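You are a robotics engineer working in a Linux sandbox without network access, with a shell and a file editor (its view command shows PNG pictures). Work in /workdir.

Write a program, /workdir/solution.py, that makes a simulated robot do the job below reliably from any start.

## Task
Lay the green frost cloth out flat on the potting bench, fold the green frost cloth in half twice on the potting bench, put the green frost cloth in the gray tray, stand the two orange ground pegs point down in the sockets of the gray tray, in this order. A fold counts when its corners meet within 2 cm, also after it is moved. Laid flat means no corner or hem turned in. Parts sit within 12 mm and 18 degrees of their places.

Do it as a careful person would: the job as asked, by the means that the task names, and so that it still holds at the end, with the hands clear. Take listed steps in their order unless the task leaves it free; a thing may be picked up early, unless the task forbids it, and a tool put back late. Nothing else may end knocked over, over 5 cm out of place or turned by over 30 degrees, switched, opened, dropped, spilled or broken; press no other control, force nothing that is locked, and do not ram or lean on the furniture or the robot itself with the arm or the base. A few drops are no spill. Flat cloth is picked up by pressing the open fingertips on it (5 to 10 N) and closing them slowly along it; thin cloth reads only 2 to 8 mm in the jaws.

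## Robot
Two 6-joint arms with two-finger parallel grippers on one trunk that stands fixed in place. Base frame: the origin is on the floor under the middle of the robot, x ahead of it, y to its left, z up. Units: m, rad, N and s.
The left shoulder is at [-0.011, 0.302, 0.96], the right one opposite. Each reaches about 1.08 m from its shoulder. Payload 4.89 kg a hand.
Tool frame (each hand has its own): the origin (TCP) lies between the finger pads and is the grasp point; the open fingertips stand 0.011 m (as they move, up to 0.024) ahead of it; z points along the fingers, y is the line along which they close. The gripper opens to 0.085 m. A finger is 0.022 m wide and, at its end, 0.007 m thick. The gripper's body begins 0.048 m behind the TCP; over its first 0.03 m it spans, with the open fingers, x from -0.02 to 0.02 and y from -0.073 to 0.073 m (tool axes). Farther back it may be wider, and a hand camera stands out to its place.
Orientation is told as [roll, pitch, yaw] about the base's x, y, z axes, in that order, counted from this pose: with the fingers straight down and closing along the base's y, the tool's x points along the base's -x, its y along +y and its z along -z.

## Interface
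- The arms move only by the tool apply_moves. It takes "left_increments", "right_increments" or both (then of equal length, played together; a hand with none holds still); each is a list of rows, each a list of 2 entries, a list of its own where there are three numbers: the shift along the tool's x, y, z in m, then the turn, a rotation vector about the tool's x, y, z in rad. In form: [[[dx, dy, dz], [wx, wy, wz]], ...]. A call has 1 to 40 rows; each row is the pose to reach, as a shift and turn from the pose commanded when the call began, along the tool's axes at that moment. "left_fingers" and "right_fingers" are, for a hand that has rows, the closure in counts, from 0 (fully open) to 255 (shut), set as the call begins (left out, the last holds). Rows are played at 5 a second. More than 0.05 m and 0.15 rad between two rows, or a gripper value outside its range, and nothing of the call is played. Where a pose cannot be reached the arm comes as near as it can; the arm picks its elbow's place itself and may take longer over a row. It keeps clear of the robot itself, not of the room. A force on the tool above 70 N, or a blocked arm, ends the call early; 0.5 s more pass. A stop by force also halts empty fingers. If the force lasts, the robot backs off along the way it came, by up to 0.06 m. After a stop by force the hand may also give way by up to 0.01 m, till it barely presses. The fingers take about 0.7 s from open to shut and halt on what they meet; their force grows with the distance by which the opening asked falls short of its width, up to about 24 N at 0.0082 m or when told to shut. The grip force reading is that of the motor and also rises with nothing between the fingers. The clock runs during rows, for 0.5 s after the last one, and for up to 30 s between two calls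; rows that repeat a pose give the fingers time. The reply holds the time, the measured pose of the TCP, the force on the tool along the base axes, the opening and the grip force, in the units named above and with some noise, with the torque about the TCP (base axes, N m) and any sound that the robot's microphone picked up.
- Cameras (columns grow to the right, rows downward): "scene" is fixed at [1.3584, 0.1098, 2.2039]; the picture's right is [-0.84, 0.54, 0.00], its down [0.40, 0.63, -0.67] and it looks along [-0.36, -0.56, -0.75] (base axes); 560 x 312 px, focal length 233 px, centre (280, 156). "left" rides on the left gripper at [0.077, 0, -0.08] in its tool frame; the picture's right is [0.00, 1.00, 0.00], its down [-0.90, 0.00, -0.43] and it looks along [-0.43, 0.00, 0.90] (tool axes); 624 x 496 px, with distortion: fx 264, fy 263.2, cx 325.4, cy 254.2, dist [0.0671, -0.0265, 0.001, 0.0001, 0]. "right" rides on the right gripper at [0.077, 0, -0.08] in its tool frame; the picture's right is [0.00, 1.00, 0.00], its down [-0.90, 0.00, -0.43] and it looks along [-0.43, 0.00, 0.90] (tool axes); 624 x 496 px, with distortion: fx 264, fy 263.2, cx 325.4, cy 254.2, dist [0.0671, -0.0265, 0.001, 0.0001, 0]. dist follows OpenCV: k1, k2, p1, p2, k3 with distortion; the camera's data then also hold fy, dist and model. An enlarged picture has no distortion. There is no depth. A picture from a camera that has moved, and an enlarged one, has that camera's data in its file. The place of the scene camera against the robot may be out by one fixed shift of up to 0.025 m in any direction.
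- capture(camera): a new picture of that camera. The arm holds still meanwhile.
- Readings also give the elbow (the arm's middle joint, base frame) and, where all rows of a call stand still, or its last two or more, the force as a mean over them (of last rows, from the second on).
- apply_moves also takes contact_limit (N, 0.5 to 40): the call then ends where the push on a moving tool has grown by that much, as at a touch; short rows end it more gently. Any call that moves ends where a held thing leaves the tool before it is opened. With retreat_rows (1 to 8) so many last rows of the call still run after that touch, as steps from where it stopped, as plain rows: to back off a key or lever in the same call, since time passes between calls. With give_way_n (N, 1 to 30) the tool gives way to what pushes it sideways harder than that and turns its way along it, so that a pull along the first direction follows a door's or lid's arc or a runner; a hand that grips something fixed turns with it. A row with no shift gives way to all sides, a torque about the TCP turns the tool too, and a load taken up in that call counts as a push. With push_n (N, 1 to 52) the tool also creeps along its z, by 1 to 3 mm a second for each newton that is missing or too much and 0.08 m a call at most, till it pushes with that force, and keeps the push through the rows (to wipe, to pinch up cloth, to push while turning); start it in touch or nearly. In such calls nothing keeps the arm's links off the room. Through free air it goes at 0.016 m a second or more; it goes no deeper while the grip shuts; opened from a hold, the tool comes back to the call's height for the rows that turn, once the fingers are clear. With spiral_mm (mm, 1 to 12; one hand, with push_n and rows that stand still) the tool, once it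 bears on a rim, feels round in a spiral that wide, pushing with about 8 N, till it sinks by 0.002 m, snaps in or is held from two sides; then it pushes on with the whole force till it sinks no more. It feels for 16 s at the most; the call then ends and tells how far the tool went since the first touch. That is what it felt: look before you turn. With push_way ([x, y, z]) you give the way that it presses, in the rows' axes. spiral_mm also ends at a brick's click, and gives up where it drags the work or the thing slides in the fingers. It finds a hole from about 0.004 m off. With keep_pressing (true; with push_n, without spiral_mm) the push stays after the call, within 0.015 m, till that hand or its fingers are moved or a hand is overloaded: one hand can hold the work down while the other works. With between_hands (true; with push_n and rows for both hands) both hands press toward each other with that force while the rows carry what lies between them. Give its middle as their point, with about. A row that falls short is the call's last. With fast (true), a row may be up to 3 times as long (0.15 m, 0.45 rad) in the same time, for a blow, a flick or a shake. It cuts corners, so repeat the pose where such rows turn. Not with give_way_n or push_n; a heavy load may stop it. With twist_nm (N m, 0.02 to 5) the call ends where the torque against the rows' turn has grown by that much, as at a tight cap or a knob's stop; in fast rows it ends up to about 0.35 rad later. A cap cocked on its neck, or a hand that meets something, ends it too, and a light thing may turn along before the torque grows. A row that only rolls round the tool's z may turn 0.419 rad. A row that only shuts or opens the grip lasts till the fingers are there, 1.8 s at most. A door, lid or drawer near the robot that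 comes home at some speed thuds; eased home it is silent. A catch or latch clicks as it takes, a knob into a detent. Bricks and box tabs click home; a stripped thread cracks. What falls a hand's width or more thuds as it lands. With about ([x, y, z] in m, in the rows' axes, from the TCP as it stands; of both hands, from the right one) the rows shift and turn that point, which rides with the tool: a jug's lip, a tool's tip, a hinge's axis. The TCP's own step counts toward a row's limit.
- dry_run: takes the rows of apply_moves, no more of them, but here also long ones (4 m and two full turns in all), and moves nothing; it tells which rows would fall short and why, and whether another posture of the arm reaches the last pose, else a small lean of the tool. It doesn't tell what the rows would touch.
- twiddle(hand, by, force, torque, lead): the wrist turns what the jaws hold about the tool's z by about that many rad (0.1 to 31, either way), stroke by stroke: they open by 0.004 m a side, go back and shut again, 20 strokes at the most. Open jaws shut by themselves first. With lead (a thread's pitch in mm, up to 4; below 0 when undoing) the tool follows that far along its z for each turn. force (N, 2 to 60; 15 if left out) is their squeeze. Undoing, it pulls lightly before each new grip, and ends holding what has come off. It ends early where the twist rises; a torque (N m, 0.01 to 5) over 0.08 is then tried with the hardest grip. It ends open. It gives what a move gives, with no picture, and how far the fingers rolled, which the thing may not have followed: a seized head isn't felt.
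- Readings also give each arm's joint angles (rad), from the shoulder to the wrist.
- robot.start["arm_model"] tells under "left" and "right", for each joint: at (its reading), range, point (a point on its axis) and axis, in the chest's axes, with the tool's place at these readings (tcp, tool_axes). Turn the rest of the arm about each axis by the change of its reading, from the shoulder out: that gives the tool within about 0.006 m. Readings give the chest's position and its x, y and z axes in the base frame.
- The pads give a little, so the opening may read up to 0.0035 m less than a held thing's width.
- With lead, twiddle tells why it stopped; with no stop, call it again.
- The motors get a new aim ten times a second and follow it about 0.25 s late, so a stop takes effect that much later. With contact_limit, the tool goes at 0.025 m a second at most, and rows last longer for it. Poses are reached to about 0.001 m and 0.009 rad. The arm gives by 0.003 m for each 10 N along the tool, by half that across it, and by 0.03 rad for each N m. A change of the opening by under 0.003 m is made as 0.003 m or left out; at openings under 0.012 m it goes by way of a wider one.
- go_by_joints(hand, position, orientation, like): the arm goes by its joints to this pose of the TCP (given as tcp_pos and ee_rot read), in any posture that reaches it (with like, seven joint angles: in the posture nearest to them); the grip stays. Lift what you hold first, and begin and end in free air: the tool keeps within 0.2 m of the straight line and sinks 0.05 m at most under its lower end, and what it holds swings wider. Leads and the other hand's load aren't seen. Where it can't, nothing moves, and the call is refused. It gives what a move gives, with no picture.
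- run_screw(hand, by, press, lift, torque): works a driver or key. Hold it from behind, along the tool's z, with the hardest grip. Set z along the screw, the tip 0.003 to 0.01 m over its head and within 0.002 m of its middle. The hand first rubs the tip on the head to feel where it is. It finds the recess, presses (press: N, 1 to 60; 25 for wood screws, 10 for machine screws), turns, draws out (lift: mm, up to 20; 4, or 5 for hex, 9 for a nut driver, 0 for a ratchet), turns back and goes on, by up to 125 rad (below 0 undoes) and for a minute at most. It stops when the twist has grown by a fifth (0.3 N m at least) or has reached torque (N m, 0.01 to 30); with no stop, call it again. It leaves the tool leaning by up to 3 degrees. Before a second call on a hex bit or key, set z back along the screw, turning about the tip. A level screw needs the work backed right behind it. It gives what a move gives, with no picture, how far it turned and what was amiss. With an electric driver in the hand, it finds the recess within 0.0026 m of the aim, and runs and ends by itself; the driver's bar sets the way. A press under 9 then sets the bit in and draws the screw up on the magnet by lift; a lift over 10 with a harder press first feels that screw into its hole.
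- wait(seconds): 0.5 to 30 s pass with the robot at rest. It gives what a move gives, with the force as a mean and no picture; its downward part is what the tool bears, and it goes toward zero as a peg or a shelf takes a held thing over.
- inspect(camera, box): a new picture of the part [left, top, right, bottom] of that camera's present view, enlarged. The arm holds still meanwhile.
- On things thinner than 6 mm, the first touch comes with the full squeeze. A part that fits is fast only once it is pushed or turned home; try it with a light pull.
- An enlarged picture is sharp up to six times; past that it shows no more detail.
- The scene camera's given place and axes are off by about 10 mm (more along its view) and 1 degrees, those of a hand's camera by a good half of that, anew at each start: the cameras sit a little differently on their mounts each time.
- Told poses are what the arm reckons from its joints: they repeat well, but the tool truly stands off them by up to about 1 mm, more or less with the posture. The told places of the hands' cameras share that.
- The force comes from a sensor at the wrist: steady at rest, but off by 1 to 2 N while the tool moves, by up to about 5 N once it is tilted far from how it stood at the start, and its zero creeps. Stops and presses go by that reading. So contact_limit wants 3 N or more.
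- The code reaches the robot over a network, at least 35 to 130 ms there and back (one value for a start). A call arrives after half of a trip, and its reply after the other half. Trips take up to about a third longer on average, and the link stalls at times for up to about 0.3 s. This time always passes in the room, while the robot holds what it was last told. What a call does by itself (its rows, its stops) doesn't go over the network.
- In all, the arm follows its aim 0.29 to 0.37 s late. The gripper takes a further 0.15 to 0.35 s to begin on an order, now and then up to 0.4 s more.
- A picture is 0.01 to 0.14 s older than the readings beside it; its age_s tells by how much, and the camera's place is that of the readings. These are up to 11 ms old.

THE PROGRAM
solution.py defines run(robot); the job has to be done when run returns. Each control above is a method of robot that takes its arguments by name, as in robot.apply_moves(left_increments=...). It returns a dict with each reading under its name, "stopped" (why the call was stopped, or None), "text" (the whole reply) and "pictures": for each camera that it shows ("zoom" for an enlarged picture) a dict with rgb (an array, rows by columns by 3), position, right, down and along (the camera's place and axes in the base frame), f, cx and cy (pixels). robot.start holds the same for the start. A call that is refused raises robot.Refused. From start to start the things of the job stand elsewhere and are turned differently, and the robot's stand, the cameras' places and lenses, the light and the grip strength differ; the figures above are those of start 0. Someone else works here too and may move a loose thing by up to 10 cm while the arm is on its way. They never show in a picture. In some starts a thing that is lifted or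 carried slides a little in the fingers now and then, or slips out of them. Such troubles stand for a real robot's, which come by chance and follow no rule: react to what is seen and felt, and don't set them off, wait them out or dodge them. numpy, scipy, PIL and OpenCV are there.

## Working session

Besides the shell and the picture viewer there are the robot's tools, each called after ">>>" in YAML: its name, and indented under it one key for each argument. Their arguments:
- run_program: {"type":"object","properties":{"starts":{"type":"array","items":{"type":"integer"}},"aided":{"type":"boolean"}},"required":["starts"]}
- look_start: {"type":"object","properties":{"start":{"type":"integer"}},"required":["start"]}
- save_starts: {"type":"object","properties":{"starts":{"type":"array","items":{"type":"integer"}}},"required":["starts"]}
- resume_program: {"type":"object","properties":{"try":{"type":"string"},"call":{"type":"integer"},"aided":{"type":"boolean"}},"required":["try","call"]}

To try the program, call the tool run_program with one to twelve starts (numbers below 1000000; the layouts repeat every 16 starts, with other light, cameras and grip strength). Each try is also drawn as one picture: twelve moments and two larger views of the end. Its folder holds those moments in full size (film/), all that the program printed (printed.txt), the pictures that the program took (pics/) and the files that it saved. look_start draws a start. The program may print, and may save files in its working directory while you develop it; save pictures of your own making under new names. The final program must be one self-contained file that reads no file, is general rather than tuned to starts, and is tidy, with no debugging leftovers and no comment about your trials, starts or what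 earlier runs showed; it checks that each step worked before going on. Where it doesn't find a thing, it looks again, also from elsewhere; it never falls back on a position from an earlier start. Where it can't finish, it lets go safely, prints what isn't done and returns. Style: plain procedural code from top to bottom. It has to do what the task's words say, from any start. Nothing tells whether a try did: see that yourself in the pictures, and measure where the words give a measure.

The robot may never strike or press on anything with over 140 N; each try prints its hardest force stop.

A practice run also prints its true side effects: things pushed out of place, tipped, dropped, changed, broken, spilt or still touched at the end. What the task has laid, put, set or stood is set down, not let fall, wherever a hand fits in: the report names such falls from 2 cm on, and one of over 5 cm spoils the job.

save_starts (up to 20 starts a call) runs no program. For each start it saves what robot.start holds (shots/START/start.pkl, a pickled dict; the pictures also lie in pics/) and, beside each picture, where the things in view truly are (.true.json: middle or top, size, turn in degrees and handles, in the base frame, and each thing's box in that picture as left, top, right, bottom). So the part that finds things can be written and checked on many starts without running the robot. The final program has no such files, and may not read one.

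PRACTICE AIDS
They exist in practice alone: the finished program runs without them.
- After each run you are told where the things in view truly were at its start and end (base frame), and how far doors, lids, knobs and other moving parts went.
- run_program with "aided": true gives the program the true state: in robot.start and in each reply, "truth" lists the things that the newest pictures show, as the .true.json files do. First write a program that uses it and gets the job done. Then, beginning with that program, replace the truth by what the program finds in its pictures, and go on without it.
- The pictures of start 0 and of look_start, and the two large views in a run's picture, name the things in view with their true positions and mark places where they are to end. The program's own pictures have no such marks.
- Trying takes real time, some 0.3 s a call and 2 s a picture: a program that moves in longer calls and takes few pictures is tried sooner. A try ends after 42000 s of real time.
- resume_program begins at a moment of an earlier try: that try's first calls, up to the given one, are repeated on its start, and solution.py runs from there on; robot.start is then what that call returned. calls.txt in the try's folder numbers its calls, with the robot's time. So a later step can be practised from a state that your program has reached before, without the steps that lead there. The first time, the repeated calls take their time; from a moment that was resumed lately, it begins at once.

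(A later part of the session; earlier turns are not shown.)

```bash
cd /workdir; cat dev/core.py
```

```text
from types import SimpleNamespace

import cv2
import numpy as np
from scipy.ndimage import gaussian_filter1d, maximum_filter1d
from scipy.optimize import least_squares
from scipy.spatial.distance import cdist
from scipy.spatial.transform import Rotation

HANDS = ("left", "right")
DOWN = np.diag([-1.0, 1.0, -1.0])
SHORT, LONG = 0.374, 0.453
EDGE, FAR, SIDE = -0.264, 0.144, -0.195
RIGHTWARD, DRAG = np.array([0.0, -1.0]), np.array([0.707, -0.707])
PLUMB = np.pi / 2
TIP = 0.024
BOTTLE = np.array([(0.056, -0.78, height) for height in (0.05, 0.1, 0.15, 0.2)])
RIM = 0.063
SOCKET = (-0.157, 0.06)
FINGERS_ROW = 318
S = SimpleNamespace()


class Unfinished(Exception):
    """A step could not be done."""


# ---------------------------------------------------------------- geometry

def unit(v):
    return np.asarray(v, float) / np.linalg.norm(v)


def heading(v):
    return np.arctan2(v[1], v[0])


def along(angle):
    return np.array([np.cos(angle), np.sin(angle)])


def wrap(angle):
    return (angle + np.pi) % (2 * np.pi) - np.pi


def cross(a, b):
    return a[..., 0] * b[..., 1] - a[..., 1] * b[..., 0]


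def to_bench(point):
    return S.axes.T @ (np.asarray(point) - S.origin)


def set_frame(origin, yaw):
    """Work in the frame with this origin and yaw from now on."""
    S.origin, S.axes = np.array(origin, float), Rotation.from_euler("z", yaw).as_matrix()
    S.shoulder = {h: to_bench(np.add(S.robot.start["chest position"], S.robot.start["arm_model"][h]["point"][0]))
                  for h in HANDS}
    S.aim, S.told = {}, {h: tool(h) for h in HANDS}
    for hand in HANDS:
        place, axes = tool(hand)
        S.aim[hand] = np.array([*place, heading(axes[:, 1]) - np.pi / 2, 0.0, 0.0])
        S.aim[hand][3] = wrap(S.aim[hand][3])


def tool(hand):
    axes = Rotation.from_euler("xyz", S.now[hand + "_ee_rot"]).as_matrix() @ DOWN
    return to_bench(S.now[hand + "_tcp_pos"]), S.axes.T @ axes


def attitude(yaw=0.0, tilt=0.0, roll=0.0):
    return Rotation.from_euler("xyz", [roll, -tilt, yaw]).as_matrix() @ DOWN


def arm_span(hand, place, axes):
    """How far upper arm and forearm must stretch for a tool pose, and the arm's bearing."""
    wrist = place - 0.242 * axes[:, 2] - S.shoulder[hand]
    offset = -0.134 if hand == "left" else 0.134
    bearing = heading(wrist) - np.arcsin(np.clip(offset / np.hypot(*wrist[:2]), -1, 1))
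    side = np.array([*along(bearing + np.pi / 2), 0])
    return np.linalg.norm(wrist - offset * side - 0.1 * unit(np.cross(axes[:, 2], side))), bearing


def bearing_to(hand, spot):
    return arm_span(hand, np.array([*spot[:2], 0.0]), DOWN)[1]


def skeleton(hand, place, axes):
    """Points along the middle of an arm's links for a tool pose."""
    span, bearing = arm_span(hand, place, axes)
    side = np.array([*along(bearing + np.pi / 2), 0])
    base, offset, centre = S.shoulder[hand], (-0.134 if hand == "left" else 0.134) * side, place - 0.242 * axes[:, 2]
    wrist = centre - 0.1 * unit(np.cross(axes[:, 2], side))
    way, run = unit(wrist - offset - base), min(0.425, (span ** 2 + 0.425 ** 2 - 0.392 ** 2) / (2 * span))
    elbow = base + run * way + np.sqrt(0.425 ** 2 - run ** 2) * np.cross(way, side)
    joints = [base, base + offset, elbow + offset, elbow, wrist - offset, wrist, centre, place + axes @ [0.03, 0, -0.07]]
    return np.concatenate([np.linspace(a, b, 10) for a, b in zip(joints, joints[1:])])


def strain(hand, place, axes):
    """By how much a tool pose is too far out, too near the arm's base or too near the bottle, and where to lean."""
    links, (span, bearing) = skeleton(hand, place, axes), arm_span(hand, place, axes)
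    outward = np.array([*along(bearing), (place - links[0])[2]])
    cramped = max(0.18 - cdist(links[60:], links[:20]).min(), 0.2 - np.hypot(*(links[60] - links[0])[:2]))
    return max((span - 0.805, outward), (cramped, (links[0] - place) * [1, 1, 0]),
               (0.105 - cdist(links[30:], BOTTLE).min(), np.array([0, -1, 0])), key=lambda pair: pair[0])


def reaching(hand, pose, most=1.6):
    """The tool's place and axes for a pose, leaning about the fingertips as far as the arm demands."""
    axes, options = attitude(*pose[3:]), []
    tips = pose[:3] + TIP * axes[:, 2]
    for _ in np.arange(0, most, 0.03):
        place = tips - TIP * axes[:, 2]
        excess, way = strain(hand, place, axes)
        options.append((excess, place, axes))
        if excess < 0:
            break
        axes = Rotation.from_rotvec(0.03 * unit(np.cross(axes[:, 2], way))).as_matrix() @ axes
    return min(options, key=lambda option: option[0])[1:]


def clearance(poses):
    """The least distance between the two arms' links, with the hands at these poses or else where they are."""
    return cdist(*(skeleton(h, *reaching(h, np.array(poses.get(h, S.aim[h]), float))) for h in HANDS)).min()


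def within_reach(hand, pose):
    """Whether a hand can take a pose just as it is given."""
    return strain(hand, np.array(pose[:3]), attitude(*pose[3:]))[0] < 0 and abs(pose[3] - bearing_to(hand, pose)) < 2.8


def farthest(hand, y, z, lean):
    """How far over the bench a hand gets along a line, leaning by no more than so much."""
    for x in np.arange(0.2, EDGE, -0.01):
        if strain(hand, *reaching(hand, np.array([x, y, z + TIP, 0, 0, 0]), lean))[0] < 0:
            break
    return x


# ------------------------------------------------------------------ motion

def act(name, **args):
    reply = getattr(S.robot, name)(**args)
    if "left_tcp_pos" in reply:
        S.now = reply
    return reply


def move(step=0.045, fingers=None, settle=0, pressed=False, options=None, **ways):
    """Lead hands through poses (x, y, z, yaw, tilt, roll); what is None or left out stays. True if undisturbed."""
    rows = {h: [S.told[h] if pressed else tool(h)] for h in ways}
    for leg in zip(*ways.values()):
        ends = {h: np.array([old if new is None else new for old, new in zip(S.aim[h], [*pose] + [None] * 6)])
                for h, pose in zip(ways, leg)}
        count = max(max(np.linalg.norm((ends[h] - S.aim[h])[:3]) / step, np.linalg.norm((ends[h] - S.aim[h])[3:]) / 0.13)
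                    for h in ways)
        for share in np.linspace(0, 1, int(count) + 2)[1:]:
            poses = {h: reaching(h, S.aim[h] + share * (ends[h] - S.aim[h])) for h in ways}
            gaps = {h: (place - rows[h][-1][0], Rotation.from_matrix(rows[h][-1][1].T @ axes).as_rotvec())
                    for h, (place, axes) in poses.items()}
            parts = 1 + int(max(max(np.linalg.norm(shift) / 0.048, np.linalg.norm(turn) / 0.14)
                                for shift, turn in gaps.values()))
            for hand, (shift, turn) in gaps.items():
                for _ in range(parts):
                    place, axes = rows[hand][-1]
                    rows[hand].append((place + shift / parts, axes @ Rotation.from_rotvec(turn / parts).as_matrix()))
        S.aim.update(ends)
    rows = {h: way + way[-1:] * settle for h, way in rows.items()}
    for first in range(0, len(next(iter(rows.values()))) - 1, 39):
        args = dict(options or {})
        for hand, way in rows.items():
            place, axes = way[first]
            args[hand + "_increments"] = [[(axes.T @ (p - place)).tolist(),
                                           Rotation.from_matrix(axes.T @ a).as_rotvec().tolist()]
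                                          for p, a in way[first + 1:first + 40]]
            S.told[hand] = way[:first + 40][-1]
            if fingers is not None:
                args[hand + "_fingers"] = fingers
        stopped = act("apply_moves", **args)["stopped"]
        if stopped or max(np.linalg.norm(tool(h)[0] - S.told[h][0]) for h in ways) > 0.012:
            for hand in ways:
                place, axes = S.told[hand] = tool(hand)
                S.aim[hand][:3] = place
                S.aim[hand][3] += wrap(heading(axes[:, 1]) - np.pi / 2 - S.aim[hand][3])
            return False
    return True


def can_go(hand, *poses):
    """Whether the robot says that a hand gets through these poses just as they are given."""
    place, axes = tool(hand)
    rows = [[(axes.T @ (pose[:3] - place)).tolist(), Rotation.from_matrix(axes.T @ attitude(*pose[3:])).as_rotvec().tolist()]
            for pose in np.array(poses)]
    return "short" not in S.robot.dry_run(**{hand + "_increments": rows})["text"]


def other(hand):
    return HANDS[hand == "left"]


def parked(hand):
    """A pose for an idle hand, out of the other's way."""
    x, y = S.shoulder[hand][:2]
    spot = (max(x + 0.15, -0.45), min(y + 0.42, 0.67)) if hand == "left" else (max(x + 0.4, -0.25), min(y - 0.08, -0.6))
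    return (*spot, 0.36, 0.0, 0.0, 0.0)


def lift(hand, height):
    """The waypoint straight above a hand that is at least so high."""
    return None, None, max(S.aim[hand][2], height)


def park(hand):
    if np.linalg.norm(S.aim[hand] - parked(hand)) > 0.01:
        move(**{hand: [lift(hand, 0.2), parked(hand)]}, fingers=0)


def grip(hands, fingers, rows=2, **options):
    args = {}
    for hand in hands:
        args[hand + "_increments"] = [[[0, 0, 0], [0, 0, 0]]] * rows
        args[hand + "_fingers"] = fingers
    act("apply_moves", **args, **options)


def counts(opening):
    return int(round(255 * (1 - opening / 0.0853)))


# ------------------------------------------------------------------ seeing

def camera(picture, fix):
    """Place and axes of the camera in the working frame, with its mount's error taken out."""
    axes = S.axes.T @ np.array([picture["right"], picture["down"], picture["along"]]).T
    return to_bench(picture["position"]) + axes @ fix[:3], axes @ Rotation.from_rotvec(fix[3:]).as_matrix()


def project(picture, fix, points):
    place, axes = camera(picture, fix)
    seen = (points - place) @ axes
    x, y = (np.clip(seen[..., i] / np.maximum(seen[..., 2], 1e-3), -1.5, 1.5) for i in (0, 1))
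    k1, k2, p1, p2, k3 = picture.get("dist", np.zeros(5))
    r = x * x + y * y
    radial = 1 + k1 * r + k2 * r ** 2 + k3 * r ** 3
    x, y = x * radial + 2 * p1 * x * y + p2 * (r + 2 * x * x), y * radial + p1 * (r + 2 * y * y) + 2 * p2 * x * y
    return np.stack([picture["cx"] + picture["f"] * x, picture["cy"] + picture.get("fy", picture["f"]) * y], -1)


def top_view(picture, fix, middle, half, height, cell):
    """The picture drawn onto a level square (columns along x, rows along y), and which cells it shows."""
    ticks = np.arange(-half, half, cell)
    x, y = np.meshgrid(middle[0] + ticks, middle[1] + ticks)
    pixels = project(picture, fix, np.dstack([x, y, np.full_like(x, height)])).astype(np.float32)
    rgb = cv2.remap(np.ascontiguousarray(picture["rgb"]), pixels, None, cv2.INTER_CUBIC)
    shown = (pixels > 1).all(-1) & (pixels < np.array(picture["rgb"].shape[1::-1]) - 2).all(-1)
    return SimpleNamespace(rgb=rgb, shown=shown, pixels=pixels, corner=np.array(middle[:2]) - half, cell=cell, x=x, y=y)


def logs_of(view):
    return np.log(cv2.GaussianBlur(view.rgb.astype(np.float32), (0, 0), 1.0) + 6).transpose(2, 0, 1)


def green_of(view):
    """Cells that are greener than the bench round them, in light or shade."""
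    red, green, blue = logs_of(view)
    tint = green - (red + blue) / 2
    ground = np.median(np.append(tint[view.shown & (tint < 0.12)], 0.02))
    mask = ((tint > ground + 0.075) & (green > red - 0.05) & view.shown).astype(np.uint8)
    return cv2.morphologyEx(cv2.medianBlur(mask, 3), cv2.MORPH_CLOSE, np.ones((3, 3)))


def outline_of(view, mask):
    """The largest patch's border, counterclockwise, a point every millimetre; None without one."""
    borders = cv2.findContours(mask, cv2.RETR_EXTERNAL, cv2.CHAIN_APPROX_NONE)[0]
    border = max(borders, key=cv2.contourArea, default=None)
    if border is None or cv2.contourArea(border) * view.cell ** 2 < 0.0004:
        return None
    line = gaussian_filter1d(border[:, 0] * view.cell + view.corner, 1.0, axis=0, mode="wrap")
    line = line if cross(line, np.roll(line, -1, 0)).sum() > 0 else line[::-1]
    length = np.concatenate([[0], np.cumsum(np.linalg.norm(np.diff(line, axis=0), axis=1))])
    return np.stack([np.interp(np.arange(0, length[-1], 0.001), length, line[:, i]) for i in (0, 1)], 1)


def straight_run(line):
    """How many millimetres of a line run straight from its start."""
    for length in range(10, min(len(line) // 2, 600), 5):
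        if np.abs(cross(line[:length] - line[0], unit(line[length] - line[0]))).max() > 0.0012 + 0.000025 * length:
            break
    return length


def corners_of(line):
    """The outline's points that may be corners of the cloth, with their inward direction and a merit."""
    back, ahead = line - np.roll(line, 16, 0), np.roll(line, -16, 0) - line
    turn = np.arctan2(cross(back, ahead), (back * ahead).sum(1))
    found = []
    for index in np.flatnonzero((turn > 0.9) & (turn == maximum_filter1d(turn, 25, mode="wrap"))):
        onward = np.roll(line, -index, 0)
        sides = onward[4:], onward[::-1][3:]
        a, b = (unit(side[12:20].mean(0) - side[:8].mean(0)) for side in sides)
        angle = np.arctan2(cross(a, b), a @ b)
        if not 0.3 < angle < 2.4:
            continue
        tip = sides[0][:20].mean(0) + a * cross(sides[1][:20].mean(0) - sides[0][:20].mean(0), b) / cross(a, b)
        blunt = np.linalg.norm(line - tip, axis=1).min() * np.tan(angle / 2)
        runs = [straight_run(side) / 1000 for side in sides]
        merit = -abs(angle - 1.55) / 0.25 - max(0, blunt - 0.0012) / 0.001 + np.log(min(*runs, 0.08) / 0.02)
        found.append(SimpleNamespace(place=tip if blunt < 0.003 and angle > 1.1 else line[index], inward=unit(a + b),
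                                     index=index, angle=angle, blunt=blunt, runs=runs, merit=merit))
    return found


def orange_of(view):
    red, green, blue = logs_of(view)
    return np.minimum(red - blue, 3 * (red - green)) * view.shown


def pegs_in(view):
    """The orange pegs lying in a view: the middle of each and the way its point shows."""
    orange, found = orange_of(view), []
    for level in (0.6, 0.52, 0.7, 0.45, 0.85, 0.39, 0.33, 0.27, 1.0, 0.22):
        labels = cv2.connectedComponents((orange > level).astype(np.uint8))[1]
        for label in np.flatnonzero(np.abs(np.bincount(labels.ravel()) * view.cell ** 2 - 0.0018) < 0.0009):
            cells = np.stack([view.x[labels == label], view.y[labels == label]], 1)
            middle = cells.mean(0)
            way = np.linalg.svd(cells - middle, full_matrices=False)[2][0]
            run, side = (cells - middle) @ way, cross(way, cells - middle)
            place = middle + way * (run.max() + run.min()) / 2
            if (0.088 < np.ptp(run) < 0.115 and 0.02 < np.ptp(side) < 0.042
                    and all(np.linalg.norm(place - peg.place) > 0.02 for peg in found)):
                found.append(SimpleNamespace(place=place, way=way * np.sign(run.max() + run.min())))
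    return found


def shade_of(view):
    """A function that gives the view's brightness, on a logarithmic scale, at places."""
    shade = np.log(cv2.cvtColor(view.rgb, cv2.COLOR_RGB2GRAY).astype(np.float32) + 10)
    shade = cv2.GaussianBlur(shade, (0, 0), 0.0006 / view.cell)
    return lambda points: cv2.remap(shade, ((points - view.corner) / view.cell).astype(np.float32), None,
                                    cv2.INTER_LINEAR, borderMode=cv2.BORDER_REPLICATE)


def rings_in(view):
    """Places that look like a socket's mouth in a view drawn at its height, with their merits, the best first."""
    at, grid = shade_of(view), np.dstack([view.x, view.y])
    rings = sum(np.tanh((at(grid + 0.012 * way) - at(grid + 0.0085 * way)) / 0.2)
                for way in along(np.arange(16) * np.pi / 8).T) / 16 * view.shown
    rings = cv2.GaussianBlur(rings.astype(np.float32), (0, 0), 0.0007 / view.cell)
    peaks = (rings == cv2.dilate(rings, np.ones((15, 15)))) & (rings > 0.35)
    return sorted(zip(grid[peaks], rings[peaks]), key=lambda ring: -ring[1])[:25]


def tray_in(view):
    """The tray's middle, yaw and sockets in a view drawn at the height of its rim; None if it does not show."""
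    at, rings, best = shade_of(view), rings_in(view), (0.9, None)
    for left, left_merit in rings:
        for right, right_merit in rings:
            if abs(np.linalg.norm(left - right) - 2 * SOCKET[1]) < 0.006:
                across = unit(left - right)
                ahead = np.array([across[1], -across[0]])
                middle = (left + right) / 2 - SOCKET[0] * ahead
                walls = middle + np.array([np.outer(np.linspace(-0.13, 0.0, 30), ahead) + side * 0.122 * across
                                           for side in (1, -1)])
                rim = np.tanh(np.ptp([at(walls + shift * across) for shift in np.linspace(-0.004, 0.004, 7)], axis=0) / 0.3)
                merit = min(left_merit, right_merit) + rim.mean(1).min()
                if merit > best[0]:
                    best = merit, SimpleNamespace(middle=middle, yaw=heading(ahead), sockets=[left, right], merit=merit)
    return best[1]


def landmarks(picture):
    """Distinct spots on the bench in a picture: their rays in the camera's axes, looks and bearings."""
    place, axes = camera(picture, np.zeros(6))
    view = top_view(picture, np.zeros(6), place, 1.3 * place[2], 0.0, place[2] / 300)
    usable = (cv2.erode(view.shown.astype(np.uint8), np.ones((9, 9))) > 0) & (view.pixels[..., 1] < FINGERS_ROW)
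    usable &= (view.x > EDGE) & (view.x < 0.2) & (view.y > -0.75)
    keys, looks = cv2.SIFT_create(2000, contrastThreshold=0.006).detectAndCompute(
        cv2.cvtColor(view.rgb, cv2.COLOR_RGB2GRAY), usable.astype(np.uint8))
    spots = np.array([[*((np.array(k.pt) - 0.25) * view.cell + view.corner), 0] for k in keys]).reshape(-1, 3)
    return SimpleNamespace(spots=spots, rays=(spots - place) @ axes, looks=looks, angles=np.radians([k.angle for k in keys]))


def mount_error(pictures):
    """The camera's shift and turn on its mount that make the pictures agree, and how many spots bear it out."""
    marks, pairs = [landmarks(p) for p in pictures], []
    for i, a in enumerate(marks):
        for j, b in enumerate(marks[:i]):
            if min(len(a.spots), len(b.spots)) > 1:
                same = np.array([(m.queryIdx, m.trainIdx) for m, n in cv2.BFMatcher().knnMatch(a.looks, b.looks, k=2)
                                 if m.distance < 0.8 * n.distance], int).reshape(-1, 2).T
                same = same[:, (np.linalg.norm(a.spots[same[0]] - b.spots[same[1]], axis=1) < 0.04)
                            & (np.cos(a.angles[same[0]] - b.angles[same[1]]) > 0.9)]
                pairs.append(((i, a.rays[same[0]]), (j, b.rays[same[1]])))

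    def misses(fix):
        cameras, gaps = [camera(p, fix) for p in pictures], [0.05 * fix]
        for pair in pairs:
            ends = []
            for index, rays in pair:
                place, rays = cameras[index][0], rays @ cameras[index][1].T
                ends.append(place[:2] - rays[:, :2] * place[2] / rays[:, 2:])
            gaps.append((ends[0] - ends[1]).ravel())
        return np.concatenate(gaps)

    fix = np.zeros(6)
    for scale in (0.01, 0.003, 0.001, 0.0005):
        fix = least_squares(misses, fix, loss="cauchy", f_scale=scale, x_scale=0.01).x
    return fix, (np.abs(misses(fix)[6:]).reshape(-1, 2).max(1) < 0.001).sum()


def snap(hand):
    return act("capture", camera=hand)["pictures"][hand]


def enlarged(hand, middle, half, height):
    """A sharp picture of a level square, from where the hand stands."""
    lens = dict(S.lens[hand])
    place, axes = tool(hand)
    lens.update(position=S.origin + S.axes @ (place + axes @ S.mount[hand][0]),
                **dict(zip(("right", "down", "along"), (S.axes @ axes @ S.mount[hand][1]).T)))
    pixels = project(lens, S.fix[hand], np.array([[middle[0] + a, middle[1] + b, height]
                                                  for a in (-half, 0, half) for b in (-half, 0, half)]))
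    low, high = np.maximum(pixels.min(0), 0), np.minimum(pixels.max(0), [lens["rgb"].shape[1], FINGERS_ROW])
    return act("inspect", camera=hand, box=[int(v) for v in (*low, *high)])["pictures"]["zoom"]


def zoom(hand, middle, half, height=0.002, cell=0.001):
    return top_view(enlarged(hand, middle, half, height), S.fix[hand], middle, half, height, cell)


def eye_pose(hand, eye, *angles):
    """The pose that puts the hand's camera at a place."""
    return (*(np.array(eye) - attitude(*angles) @ S.mount[hand][0]), *angles, *[0] * (3 - len(angles)))


# ------------------------------------------------------------------ survey

def wake(robot):
    S.robot, S.now = robot, robot.start
    set_frame((0, 0, 0.8), 0.0)
    S.lens = {h: robot.start["pictures"][h] for h in HANDS}
    S.fix = {h: np.zeros(6) for h in HANDS}
    S.mount = {}
    for hand in HANDS:
        (place, axes), (eye, eye_axes) = tool(hand), camera(S.lens[hand], S.fix[hand])
        S.mount[hand] = axes.T @ (eye - place), axes.T @ eye_axes


def find_kit():
    """Take the bench's frame roughly from the two pegs, seen from high above."""
    for ahead, aside, yaw in ((0.5, 0.0, 0.0), (0.6, 0.15, 0.3), (0.42, -0.15, -0.3), (0.65, -0.1, 0.0)):
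        move(left=[(ahead, aside + 0.25, 0.47, yaw)], right=[(ahead, aside - 0.3, 0.47, yaw)], fingers=0, settle=1)
        for hand in HANDS:
            pegs = pegs_in(top_view(snap(hand), S.fix[hand], (0.6, 0.0), 0.8, 0.022, 0.002))
            for a in pegs:
                for b in pegs:
                    gap = b.place - a.place
                    if 0.1 < np.linalg.norm(gap) < 0.18 and a.way @ b.way < -0.9 and cross(a.place, gap) > 0:
                        yaw = heading(gap) - np.pi / 2
                        set_frame((*((a.place + b.place) / 2 + 0.227 * along(yaw)), S.origin[2]), yaw)
                        return
    raise Unfinished("the pegs and the tray were not found")


def survey():
    """Measure the bench's height, the cameras' mounts and the tray, whose middle becomes the frame's origin."""
    find_kit()
    move(left=[(-0.21, 0.2, 0.3, 0.0), (None, None, 0.055)], right=[(-0.05, -0.45, 0.4, 0.0), ()], fingers=255)
    if move(left=[(None, None, -0.02)], step=0.01, options={"contact_limit": 4}):
        raise Unfinished("the bench was not felt")
    S.origin[2] += tool("left")[0][2] - TIP
    S.aim["left"][2] = TIP
    move(left=[(None, None, 0.25)])
    eyes = {"left": (-0.2, 0.06, 0.32), "right": (-0.1, -0.45, 0.32)}
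    pictures = {h: [] for h in HANDS}
    for angles in ((1.0, -0.2, 0.0), (0.0, -0.2, 0.4), (0.0, -0.2, -0.4), (-0.9, -0.2, 0.0), (0.0, 0.1, 0.0)):
        move(**{h: [eye_pose(h, eyes[h], *angles)] for h in HANDS}, fingers=0, settle=2)
        for hand in HANDS:
            pictures[hand].append(snap(hand))
    for hand in HANDS:
        S.fix[hand], support = mount_error(pictures[hand])
        note('fix', hand, (S.fix[hand] * 1000).round(1), support)
    tray = find_tray()
    set_frame(S.origin + S.axes @ [*tray.middle, 0], heading(S.axes[:, 0]) + tray.yaw)


def find_tray():
    for x, y, z, yaw in ((-0.2, 0.0, 0.32, 0.0), (-0.17, 0.06, 0.36, 0.4), (-0.25, -0.05, 0.42, -0.3)):
        move(left=[eye_pose("left", (x, y, z), yaw, 0.0)], fingers=0, settle=1)
        tray = tray_in(zoom("left", (-0.1, 0.0), 0.2, RIM, 0.0007))
        if tray:
            return tray
    raise Unfinished("the tray was not found")


# ------------------------------------------------------------------- cloth

def overview():
    """The cloth's outline, seen by the right hand from above the free part of the bench."""
    for y, height, half in ((-0.45, 0.52, 0.36), (-0.35, 0.6, 0.5), (-0.55, 0.58, 0.5)):
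        x = max(-0.12, S.shoulder["right"][0] + 0.45)
        tilt = np.arctan2(np.array([-0.3, 0.22]) - x, height).mean() - 0.18
        move(right=[lift("right", 0.15), eye_pose("right", (x, y, height), 0.0, tilt)], fingers=0, settle=1)
        view = zoom("right", (-0.04, y - 0.02), half)
        line = outline_of(view, green_of(view) * ((view.x < -0.01) | (view.y > -0.725)) * (view.x < 0.25))
        shown('over', view, line)
        if line is not None:
            return line
    raise Unfinished("the cloth was not found")


def roomy(spot, yaw, tilt):
    """Whether the hand's camera stays clear of the bench, the kit and the things beyond the free part."""
    x, y, z = np.array([*spot, 0]) + attitude(yaw, tilt) @ [0.1, 0, -0.104]
    return z > (0.1 if y > -0.16 else 0.06) and not (x > -0.04 and y < -0.7) and not (x > 0.15 and y > -0.25)


def pinch_attitude(hand, spot, closing, yaw_near=None):
    """Yaw and tilt, with level fingertips, that reach a spot and close as nearly as may be along a direction."""
    bearing, options = bearing_to(hand, spot), []
    for half_turn in (0, np.pi):
        for skew in np.arange(-8, 9) / 10:
            yaw = bearing + wrap(heading(closing) - np.pi / 2 + half_turn + skew - bearing)
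            for tilt in np.arange(-8, 4) / 10:
                cost = 2 * abs(skew) + abs(tilt) + 0.15 * abs(yaw - (bearing if yaw_near is None else yaw_near))
                options.append((cost, yaw, tilt))
    beside = skeleton(other(hand), *reaching(other(hand), S.aim[other(hand)]))
    for _, yaw, tilt in sorted(options):
        poses = [tips_at(spot, z, yaw, tilt) for z in (0.0, 0.03)]
        if (roomy(spot, yaw, tilt) and all(within_reach(hand, pose) for pose in poses)
                and cdist(beside, skeleton(hand, np.array(poses[0][:3]), attitude(yaw, tilt))).min() > 0.175):
            return yaw, tilt
    return None


def tips_at(spot, height, yaw, tilt, roll=0.0):
    """The pose that has the shut fingertips at a height over a spot."""
    return (*(np.array([*spot, height]) - TIP * attitude(yaw, tilt, roll)[:, 2]), yaw, tilt, roll)


def tips_of(hand):
    place, axes = tool(hand)
    return place + TIP * axes[:, 2]


def holds(hand):
    return 0.0005 < S.now[hand + "_opening"] < 0.02


def rise(hand, heights, **options):
    """Go straight up by these heights, counted from the commanded pose."""
    up = tool(hand)[1][2]
    act("apply_moves", **{hand + "_increments": [[(up * h).tolist(), [0, 0, 0]] for h in heights]}, **options)
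    S.aim[hand][:3] = tool(hand)[0]


def pinch(hand, spot, yaw, tilt, opening, roll=0.0, press=0.002, above=0.015):
    """Press the open fingertips on the cloth, close them along it and lift a little."""
    move(**{hand: [tips_at(spot, above, yaw, tilt, roll)]}, fingers=counts(opening), settle=1)
    f0 = S.now[hand + "_force"][2]
    move(**{hand: [tips_at(spot, -0.015, yaw, tilt, roll)]}, step=0.01, options={"contact_limit": 4})
    f1 = S.now[hand + "_force"][2]
    rise(hand, [-press])
    f2, z = S.now[hand + "_force"][2], tool(hand)[0][2]
    rise(hand, [0, 0.008, 0.016], **{hand + "_fingers": 255})
    note('   pinch', hand, 'z %.4f' % z, 'F %.0f %.0f' % (f1 - f0, f2 - f0), S.now[hand + "_opening"], near(hand))
    return holds(hand)


def standing(spot, height, opening, yaw, tilt, roll):
    """The pose that has the point between the fingertips over a spot and their lowest edge at a height."""
    axes = attitude(yaw, tilt, roll)
    ahead = TIP - 0.057 + np.sqrt(0.057 ** 2 - (opening / 2 - 0.0063) ** 2)
    drop = 0.011 * abs(axes[2, 0]) + (opening / 2 + 0.007) * abs(axes[2, 1])
    return (*(np.array([*spot, height + drop]) - ahead * axes[:, 2]), yaw, tilt, roll)


def astride(hold, opening, height):
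    """The pose with the inner finger on the cloth at the hold's depth and the outer one on the bench."""
    roll = hold.side * min(0.0016 * hold.layers / (opening + 0.007), 0.16)
    return standing(hold.place + (hold.depth - opening / 2) * hold.inward, height, opening, hold.yaw, hold.tilt, roll)


def hold_at(hand, place, inward, layers=1, depth=0.05, yaw_near=None):
    yaw, tilt = pinch_attitude(hand, place, inward, yaw_near)
    return SimpleNamespace(place=np.array(place[:2]), inward=inward, layers=layers, depth=depth, yaw=yaw, tilt=tilt,
                           side=np.sign(along(yaw + np.pi / 2) @ inward))


def gather(hand, hold, stages=4):
    """Press the open fingertips astride a hem of several layers and sweep it up against the inner finger."""
    wide = hold.depth + 0.008
    move(**{hand: [lift(hand, 0.1), astride(hold, wide, 0.08), astride(hold, wide, 0.015)]}, fingers=counts(wide))
    move(**{hand: [astride(hold, wide, -0.003)]}, step=0.012, settle=1)
    for opening in np.linspace(wide, 0, stages + 1)[1:]:
        move(**{hand: [astride(hold, opening, -0.003)]}, fingers=counts(opening), pressed=True, settle=2)
    move(**{hand: [astride(hold, 0.0, 0.012)]}, step=0.012, settle=1)
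    return S.now[hand + "_opening"]
```

```bash
cd /workdir; cat dev/flat.py; cat dev/dbg.py; cat dev/main.py
```

```text
def hover(hand, spot, yaw, tilt, half=0.07, height=0.125):
    """The corners that the cloth's outline shows round a spot, from close above it."""
    above = (*(np.array([*spot, 0.0]) - height * attitude(yaw, tilt)[:, 2]), yaw, tilt, 0.0)
    move(**{hand: [lift(hand, 0.12), above]}, fingers=0, settle=1)
    view = zoom(hand, spot, half, cell=half / 140)
    line = outline_of(view, green_of(view))
    shown('close', view, line)
    inside = cv2.erode(view.shown.astype(np.uint8), np.ones((21, 21)), borderValue=0)
    return [c for c in (corners_of(line) if line is not None else [])
            if inside[tuple(np.clip((c.place - view.corner) / view.cell, 0, 279).astype(int)[::-1])]]


def pick_corner(hand, corner, yaw_near=None):
    """Look at a corner from close by and pinch it, a little deeper if the first pinch is empty."""
    for deep in (0.016, 0.021):
        stance = pinch_attitude(hand, corner.place, corner.inward, yaw_near)
        near_by = [c for c in (hover(hand, corner.place, *stance) if stance else [])
                   if np.linalg.norm(c.place - corner.place) < 0.035 and c.inward @ corner.inward > 0.5]
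        corner = max(near_by, key=lambda c: c.merit, default=None)
        stance = corner and pinch_attitude(hand, corner.place + deep * corner.inward, corner.inward, yaw_near)
        if not stance:
            note('   no stance', hand, corner and corner.place)
            return False
        roll = 0.07 * np.sign(along(stance[0] + np.pi / 2) @ corner.inward)
        if pinch(hand, corner.place + deep * corner.inward, *stance, 2 * deep + 0.01, roll):
            return True
    return False


def slide(hand, start, shift):
    """Press the shut fingertips on the cloth and draw it along the bench."""
    farther = max(start, start + shift, key=lambda p: np.linalg.norm(p - S.shoulder[hand][:2]))
    stance = pinch_attitude(hand, farther, RIGHTWARD)
    if stance:
        move(**{hand: [lift(hand, 0.1)] + [standing(start, z, 0.0, *stance, 0.0) for z in (0.07, 0.015)]}, fingers=255)
        move(**{hand: [standing(start, -0.001, 0.0, *stance, 0.0)]}, step=0.012, options={"contact_limit": 5})
        move(**{hand: [(*(S.aim[hand][:2] + shift),)]}, step=0.02, pressed=True)
        move(**{hand: [lift(hand, 0.1)]})


def let_go(*hands, opening=0.06):
    grip(hands, counts(opening), rows=3)
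    move(**{h: [(None, None, S.aim[h][2] + 0.1)] for h in hands})


# ------------------------------------------------- the cloth in both hands

def by_hem(left, across, span, way):
    """Ways for the hands that hold a hem from its left end on, through (distance ahead, height, the cloth's slope)."""
    ahead, ways = np.array([-across[1], across[0]]), {h: [] for h in HANDS}
    for forward, height, slope in way:
        for hand, side in zip(HANDS, (-1, 1)):
            square = round(np.cos(S.turn[hand]))
            yaw = heading(across) + S.turn[hand] + side * abs(square) * np.arctan(np.cos(slope))
            tilt = -side * square * np.arcsin(np.sin(slope) / np.sqrt(2))
            roll = -0.35 * np.cos(yaw) if hand == "left" and not square else 0.0
            run = span / 2 + side * (span / 2 - 0.01 * np.cos(slope) ** 2)
            ways[hand].append(tips_at(left + forward * ahead + run * across, height, yaw, tilt, roll))
    return ways


def carry(span, way, **options):
    """Lead the held hem, square to the bench, through (x, height, the cloth's slope)."""
    return move(**by_hem(np.array([0.0, SIDE]), RIGHTWARD, span, way), **options)


def both_hold():
    return all(holds(h) for h in HANDS)


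def hang(slope, longest):
    """Lift the cloth in both hands, turn it square to the bench and draw it taut; tells the hands' distance or None."""
    left, right = (tips_of(h)[:2] for h in HANDS)
    span, top = np.linalg.norm(right - left) - 0.03, [(-0.17, LONG + 0.02, PLUMB)]
    move(**by_hem(left, unit(right - left), span, [(0.0, 0.07, (3 * slope + PLUMB) / 4)]), step=0.04)
    if both_hold() and carry(span, top):
        carry(longest, top, step=0.004, options={"contact_limit": 3})
        span = np.linalg.norm(tips_of("left") - tips_of("right")) - 0.003
        note('span %.3f' % span, [(S.now[h + '_opening'], near(h), round(np.degrees(S.aim[h][3]))) for h in HANDS], S.now['right_force']); scene('hang', 0.25, 0.42)
        return span if both_hold() else None
    return None


def drop_of(span):
    """How far the cloth hangs down when it is held by a diagonal, a long hem or a short one."""
    return 0.29 if span > 0.48 else SHORT if span > 0.385 else LONG


def trailing(start, travel, drop, low):
    """The way of a hem that lays the cloth hanging from it on the bench, touching down at a shallow angle."""
    runs = np.linspace(0, abs(travel), 9)
    heights = np.maximum(low, drop - np.interp(runs, (0, 0.05, 0.12, 0.205, 0.305, 0.6), (0.008, 0.026, 0.053, 0.118, 0.224, 0.65)))
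    bends = np.minimum(2.4 * runs, np.interp(heights, (0.012, 0.07, 0.15, 0.26), (1.38, 1.0, 0.6, 0.33)))
    return [*zip(start + np.sign(travel) * runs, heights, PLUMB + np.sign(travel) * bends)]


def lay(span, start, end, low):
    """Lay the hanging cloth on the bench from one x to another, and bring the held hem down there."""
    drop = drop_of(span)
    return (carry(span, [(start, drop + 0.02, PLUMB)], settle=4)
            and carry(span, trailing(start, end - start, drop, low) + [(end, low, PLUMB + 1.38 * np.sign(end - start))],
                      step=0.025, settle=1))


# ------------------------------------------------------------- laying flat

def usable(corner):
    x, y = corner.place
    return EDGE + 0.012 < x < 0.19 and -0.76 < y < -0.165 and pinch_attitude("right", corner.place, corner.inward)


def lay_away(span):
    """Lay the cloth down away from the robot; where the left arm is too short for that, over the bench's edge."""
    clean = span > 0.41 and S.turn["left"] == np.pi
    end = min(FAR, farthest("left", SIDE, 0.01, 0.65 if clean else 0.5))
    if clean and end < FAR - 0.01:
        carry(span, [(EDGE - 0.045, SHORT + 0.03, PLUMB)], settle=4)
        carry(span, [(EDGE - 0.045, end - EDGE - 0.05, PLUMB), (end - 0.08, 0.08, 2.5), (end, 0.012, 2.95)], step=0.025, settle=1)
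    else:
        lay(span, EDGE + 0.01, min(end, drop_of(span) - 0.23) if span < 0.48 else min(end, -0.02), 0.012 if clean else 0.09)
    scene('away', 0.05, 0.36)


def next_corner(span):
    """Lay the cloth down toward the robot and move the right hand on to the corner that trails next to the left one."""
    start = min(-0.02, farthest("left", SIDE, drop_of(span), 1.6))
    if not lay(span, start, max(EDGE - 0.025, S.shoulder["right"][0] + 0.23), 0.05):
        return False
    let_go("right")
    if span < 0.48:
        move(left=[(-0.36, -0.13)])
    line = overview()
    tips = [c for c in corners_of(line) if c.inward[0] < -0.3 and c.place[0] > EDGE + 0.07 and usable(c)]
    note('tips', [(c.place.round(3), round(c.merit, 1)) for c in tips])
    tip = max(tips, key=lambda c: min(c.merit, -0.5) + 8 * c.place[1], default=None)
    S.turn = {"left": max(S.turn["left"] - np.pi, -1.25), "right": 0.0}
    return tip is not None and holds("left") and pick_corner("right", tip, -1.0)


def spread(slope, longest):
    """With two corners in the hands, go on to a hem, the long one if it may be, and lay the cloth out by it."""
    span = hang(slope, longest)
    if span and not (0.41 < span < LONG and round(np.cos(S.turn["left"]))):
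        span = hang(np.pi, 0.58) if next_corner(span) else None
    if span:
        lay_away(span)
        if both_hold():
            let_go(*HANDS)


def take_tail():
    """Draw the cloth that hangs from the right hand over the bench's edge, and take its last corner in the left."""
    yaw, crossing = heading(DRAG) + np.pi / 2, np.array([EDGE, -0.19])
    for height in (0.4, 0.28):
        park("left")
        move(right=[(None, None, 0.32, None, 0, 0), (-0.2, -0.3, 0.62, yaw), (EDGE - 0.045, -0.165)], settle=4)
        move(right=[(None, None, height), (*(crossing + (height - 0.06) * DRAG), 0.22)], step=0.03)
        move(left=[(-0.21, -0.16, 0.17, yaw, 0.0, 0.0)], fingers=0, settle=1)
        for _ in range(8):
            view = zoom("left", crossing + [0.07, -0.05], 0.15)
            line = outline_of(view, green_of(view) * (view.x > EDGE + 0.003))
            shown('tail', view)
            if not holds("right") or line is None:
                break
            if line[:, 0].min() > EDGE + 0.015:
                tail = min(corners_of(line), key=lambda c: c.place @ DRAG - 0.012 * max(c.merit, -3), default=None)
                note('tail', tail and (tail.place.round(3), round(tail.merit, 1)), near('right'))
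                if tail and tail.place[1] > -0.32 and pick_corner("left", tail, yaw):
                    return True
                break
            pull = 0.02 if line[:, 0].min() > EDGE + 0.006 else 0.045
            move(right=[(*(S.aim["right"][:2] + pull * DRAG),)], step=0.02, settle=1)
        if not holds("right"):
            return False
    move(right=[(None, None, 0.06)])
    let_go("right")
    return False


def hems_of(line):
    """Hems that lie straight between two sound corners, each as its corners in the outline's order."""
    corners = [c for c in corners_of(line) if c.merit > -1.5 and c.place[0] > EDGE + 0.008]
    hems = []
    for a, b in zip(corners, corners[1:] + corners[:1]):
        between = np.roll(line, -a.index, 0)[:(b.index - a.index) % len(line)]
        if (SHORT - 0.04 < np.linalg.norm(b.place - a.place) < LONG + 0.022
                and np.abs(cross(between - a.place, unit(b.place - a.place))).max() < 0.03):
            hems.append((a, b))
    return hems


def take_hem(hem):
    """Take a hem's corners in both hands; tells the slope at which the cloth lies to it, or None."""
    left, right = sorted(hem, key=lambda c: c.place[0] - c.place[1])
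    slope, way = 0.0 if left is hem[0] else np.pi, heading(right.place - left.place)
    slant = np.arctan(np.cos(slope))
    if not (pick_corner("right", right, way + slant) and pick_corner("left", left, 0.8)):
        return None
    S.turn = {"left": np.pi * round((S.aim["left"][3] - way + slant) / np.pi), "right": 0.0}
    return slope


def box_of(line):
    """The outline's near left, far left, far right and near right corners."""
    return np.array([line[np.argmax(line @ way)] for way in ([-1, 1], [1, 1], [1, -1], [-1, -1])])


def area_of(line):
    return cross(line, np.roll(line, -1, 0)).sum() / 2


def draw_up(line):
    """If the open cloth hangs over the bench's edge, draw the far corner that lags away from the robot."""
    box = box_of(line)
    side = int(box[2, 0] < box[1, 0])
    corner, mate = box[1 + side], box[2 - side]
    if not (line[:, 0].min() < EDGE + 0.015 and corner[0] < FAR - 0.008 and abs(corner[1] - mate[1]) > LONG - 0.05
            and area_of(line) > -0.85 * area_of(box)):
        return False
    goal = np.array([min(FAR + 0.005, mate[0] + 0.05), SIDE + 0.008 - side * LONG])
    slide("right", corner + [-0.025, 0.025 if side else -0.025], np.clip(goal - corner, (0, -0.03), (0.12, 0.03)))
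    return True


def lies_flat(line):
    box = box_of(line)
    return (len(hems_of(line)) == 4 and area_of(line) > 0.965 * SHORT * LONG
            and np.linalg.norm(box[0] - box[3]) > LONG - 0.025 and box[0, 1] > -0.3)


def clear_hands():
    """Put down what the left hand alone still holds, and get that hand out of the way."""
    if holds("left"):
        if holds("right"):
            let_go("left")
        else:
            park("right")
            y = next((y for y in (-0.33, -0.26) if clearance({"left": (-0.2, y, 0.56, 0, 0, 0)}) > 0.2), SIDE)
            move(left=[(None, None, 0.3, None, 0, 0), (-0.2, y, 0.56, 0.0)], settle=2)
            move(left=[(-0.2, max(y, -0.25), 0.06)], step=0.035)
            let_go("left")
    park("left")


def lay_flat():
    """Open the cloth till it lies flat with a long hem toward the robot; tells its outline."""
    tried = []
    for _ in range(30):
        clear_hands()
        if not holds("right"):
            line = overview()
            note('area %.3f' % (area_of(line) / SHORT / LONG), 'hems', len(hems_of(line)), [((c.place * 1000).round().astype(int).tolist(), round(float(c.merit), 1)) for c in corners_of(line) if c.merit > -2.5][:5])
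            if lies_flat(line):
                return line
            if S.now['time'] - D.t0 > D.cap: raise Unfinished('slow')
            if draw_up(line):
                continue
            fresh = lambda c: -3 * sum(np.linalg.norm(c.place - place) < 0.015 for place in tried)
            hems = [h for h in hems_of(line) if max(c.place[1] for c in h) > -0.33 and all(usable(c) and fresh(c) > -6 for c in h)]
            if hems:
                hem = max(hems, key=lambda h: sum(min(c.merit, 0) + fresh(c) / 3 - 4 * c.place[0] for c in h)
                          + 30 * np.linalg.norm(h[0].place - h[1].place))
                tried += [c.place for c in hem]
                slope = take_hem(hem)
                if slope is not None:
                    spread(slope, np.linalg.norm(hem[0].place - hem[1].place) + 0.03)
                continue
            corner = max(filter(usable, corners_of(line)), key=lambda c: c.merit + fresh(c), default=None)
            if corner is None:
                raise Unfinished("the cloth shows no corner within reach")
            tried.append(corner.place)
            pick_corner("right", corner)
        if holds("right") and take_tail():
            S.turn = {h: np.pi / 2 for h in HANDS}
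            spread(PLUMB, 0.6)
    raise Unfinished("the cloth does not lie flat")


# ---- development hooks
import os, re, time, pickle
T0 = time.time(); D = SimpleNamespace(k=0, truth=None)
N = int((re.findall(r'start(\d+)', os.getcwd()) or ['7'])[-1])
np.set_printoptions(suppress=True, linewidth=200)
def note(*a):
    with open('log.txt', 'a') as f: print('%5.0f' % S.now['time'], *a, file=f)
_act = act
def act(name, **args):
    r = _act(name, **args)
    for x in r.get('truth') or []:
        if x['name'] == 'green frost cloth': D.truth = x
    if r.get('stopped') and 'as much as was asked' not in r['stopped']: note('  STOP', r['stopped'][:110])
    D.text = r.get('text', '')
    return r
_move = move
def move(*a, **k):
    ok = _move(*a, **k)
    if not ok and not S.now['stopped']: note('  SHORT', {h: (tool(h)[0].round(2), np.array(k[h][-1])) for h in HANDS if h in k}, [l for l in D.text.split('\n') if 'row' in l or 'reach' in l][:2])
    return ok
def ks():
    return np.array([to_bench(p) for p in D.truth['own_corners']])
def truth(tag=''):
    if D.truth: note(tag, 'open', D.truth['lies_open'], str((ks()*1000).round().astype(int).tolist()).replace(' ', ''))
def keep(tag, rgb):
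    D.k += 1; cv2.imwrite('%02d_%s.jpg' % (D.k, tag), rgb[..., ::-1], [cv2.IMWRITE_JPEG_QUALITY, 90])
def shown(tag, view, line=None, marks=()):
    im = view.rgb.copy(); c = lambda p: tuple(((np.array(p[:2])-view.corner)/view.cell).round().astype(int))
    if D.truth:
        for i, q in enumerate(ks()): cv2.circle(im, c(q), 7, (255, 255, 0), 2)
    for q in marks: cv2.drawMarker(im, c(q), (255, 0, 0), cv2.MARKER_CROSS, 16, 2)
    if tag.startswith('over'): im = im[40:-40, 20:-110]; truth(tag)
    keep(tag, im.transpose(1, 0, 2)[::-1, ::-1].copy())
def scene(tag, z=0.15, half=0.42):
    c = S.robot.start['pictures'].get('scene') or S.robot.capture(camera='scene')['pictures']['scene']
    d = S.origin + S.axes @ [-0.08, -0.42, z] - c['position']; Dz = d @ c['along']
    u = c['cx'] + c['f']*(d @ c['right'])/Dz; v = c['cy'] + c['f']*(d @ c['down'])/Dz; s = c['f']*half/Dz
    keep(tag, act('inspect', camera='scene', box=[int(max(0, u-1.1*s)), int(max(0, v-s)), int(min(560, u+1.1*s)), int(min(312, v+s))])['pictures']['zoom']['rgb']); truth(tag)
def boot(robot, fresh=False):
    """survey once per start number, cached for resumed runs"""
    f = '/workdir/dev/cal/%d.pkl' % N
    if os.path.exists(f) and not fresh:
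        c = pickle.load(open(f, 'rb')); S.robot = robot; S.now = robot.start if 'left_tcp_pos' in robot.start else robot.wait(seconds=0.5)
        S.lens, S.fix, S.mount = c['lens'], c['fix'], c['mount']; set_frame(c['origin'], c['yaw'])
    else:
        if 'left' not in robot.start.get('pictures', {}):
            robot.start['pictures'] = {h: robot.capture(camera=h)['pictures'][h] for h in HANDS + ('scene',)}
        wake(robot); survey(); cache()
def cache():
    note('frame', S.origin.round(4), np.degrees(heading(S.axes[:, 0])).round(2))
    os.makedirs('/workdir/dev/cal', exist_ok=True)
    pickle.dump(dict(lens=S.lens, fix=S.fix, mount=S.mount, origin=S.origin, yaw=heading(S.axes[:, 0])), open('/workdir/dev/cal/%d.pkl' % N, 'wb'))
def exp():
    n = int(open('/workdir/dev/exp.txt').read()); open('/workdir/dev/exp.txt', 'w').write(str(n+1)); return n
def tips(hand, i=None):
    act('inspect', camera=hand, box=[255, 265, 395, 376])
    K = ks() - tool(hand)[0]; near = np.argsort(np.linalg.norm(K, axis=1))[:2]
    note(hand, 'open', S.now[hand+'_opening'], {int(i): (K[i]*1000).round().astype(int).tolist() for i in near if np.linalg.norm(K[i]) < 0.08})
def scene2(tag, p, half):
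    c = S.scenecam = getattr(S, 'scenecam', None) or S.robot.start['pictures'].get('scene') or S.robot.capture(camera='scene')['pictures']['scene']
    d = S.origin + S.axes @ p - c['position']; Dz = d @ c['along']
    u = c['cx'] + c['f']*(d @ c['right'])/Dz; v = c['cy'] + c['f']*(d @ c['down'])/Dz; s = c['f']*half/Dz
    keep(tag, act('inspect', camera='scene', box=[int(max(0, u-s)), int(max(0, v-s)), int(min(560, u+s)), int(min(312, v+s))])['pictures']['zoom']['rgb']); truth(tag)
def near(hand):
    if not D.truth: return ''
    K = np.linalg.norm(ks() - tool(hand)[0], axis=1); return 'k%d %.0f' % (K.argmin(), K.min()*1000)
def pairs(tag):
    if not D.truth: return
    K = ks(); note(tag, 'K', str((K*1000).round().astype(int).tolist()).replace(' ', ''), 'd', (np.linalg.norm(K-np.roll(K, -1, 0), axis=1)*1000).round())
def look(hand, p, half=0.06, tag='z', h=0.17, z=0.002):
    move(**{hand: [lift(hand, 0.12), eye_pose(hand, (p[0], p[1], h), 0.0, -0.2)]}, fingers=0, settle=1)
    v = zoom(hand, p[:2], half, z, cell=half / 150); shown(tag, v); return v
def spread_of(tag):
    if not D.truth: return
    K = ks(); note(tag, 'K', str((K*1000).round().astype(int).tolist()).replace(' ', ''), 'max3 %.0f max2 %.0f' % (cdist(K, K).max()*1000, cdist(K[:, :2], K[:, :2]).max()*1000))


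def run(robot):
    boot(robot); D.t0 = S.now['time']; D.cap = 330
    try:
        line = lay_flat()
        note('FLAT')
        if first_fold(line):
            line = overview(); pairs('F1')
            box = box_of(line); note('box', box.round(3).tolist())
            for p in box[[0, 3]]: look('right', p + [0.02, 0], 0.05, 'c1', 0.17)
            if abs(np.linalg.norm(box[0] - box[3]) - LONG) < 0.04 and area_of(line) < 0.6 * SHORT * LONG:
                second_fold(line)
                line = overview(); spread_of('F2'); note('box', box_of(line).round(3).tolist())
                look('right', box_of(line)[0] + [0.02, -0.02], 0.06, 'c2', 0.17)
                into_tray(line)
                stand_pegs()
                spread_of('end')
    except Unfinished as e:
        note('UNFINISHED', e)
```

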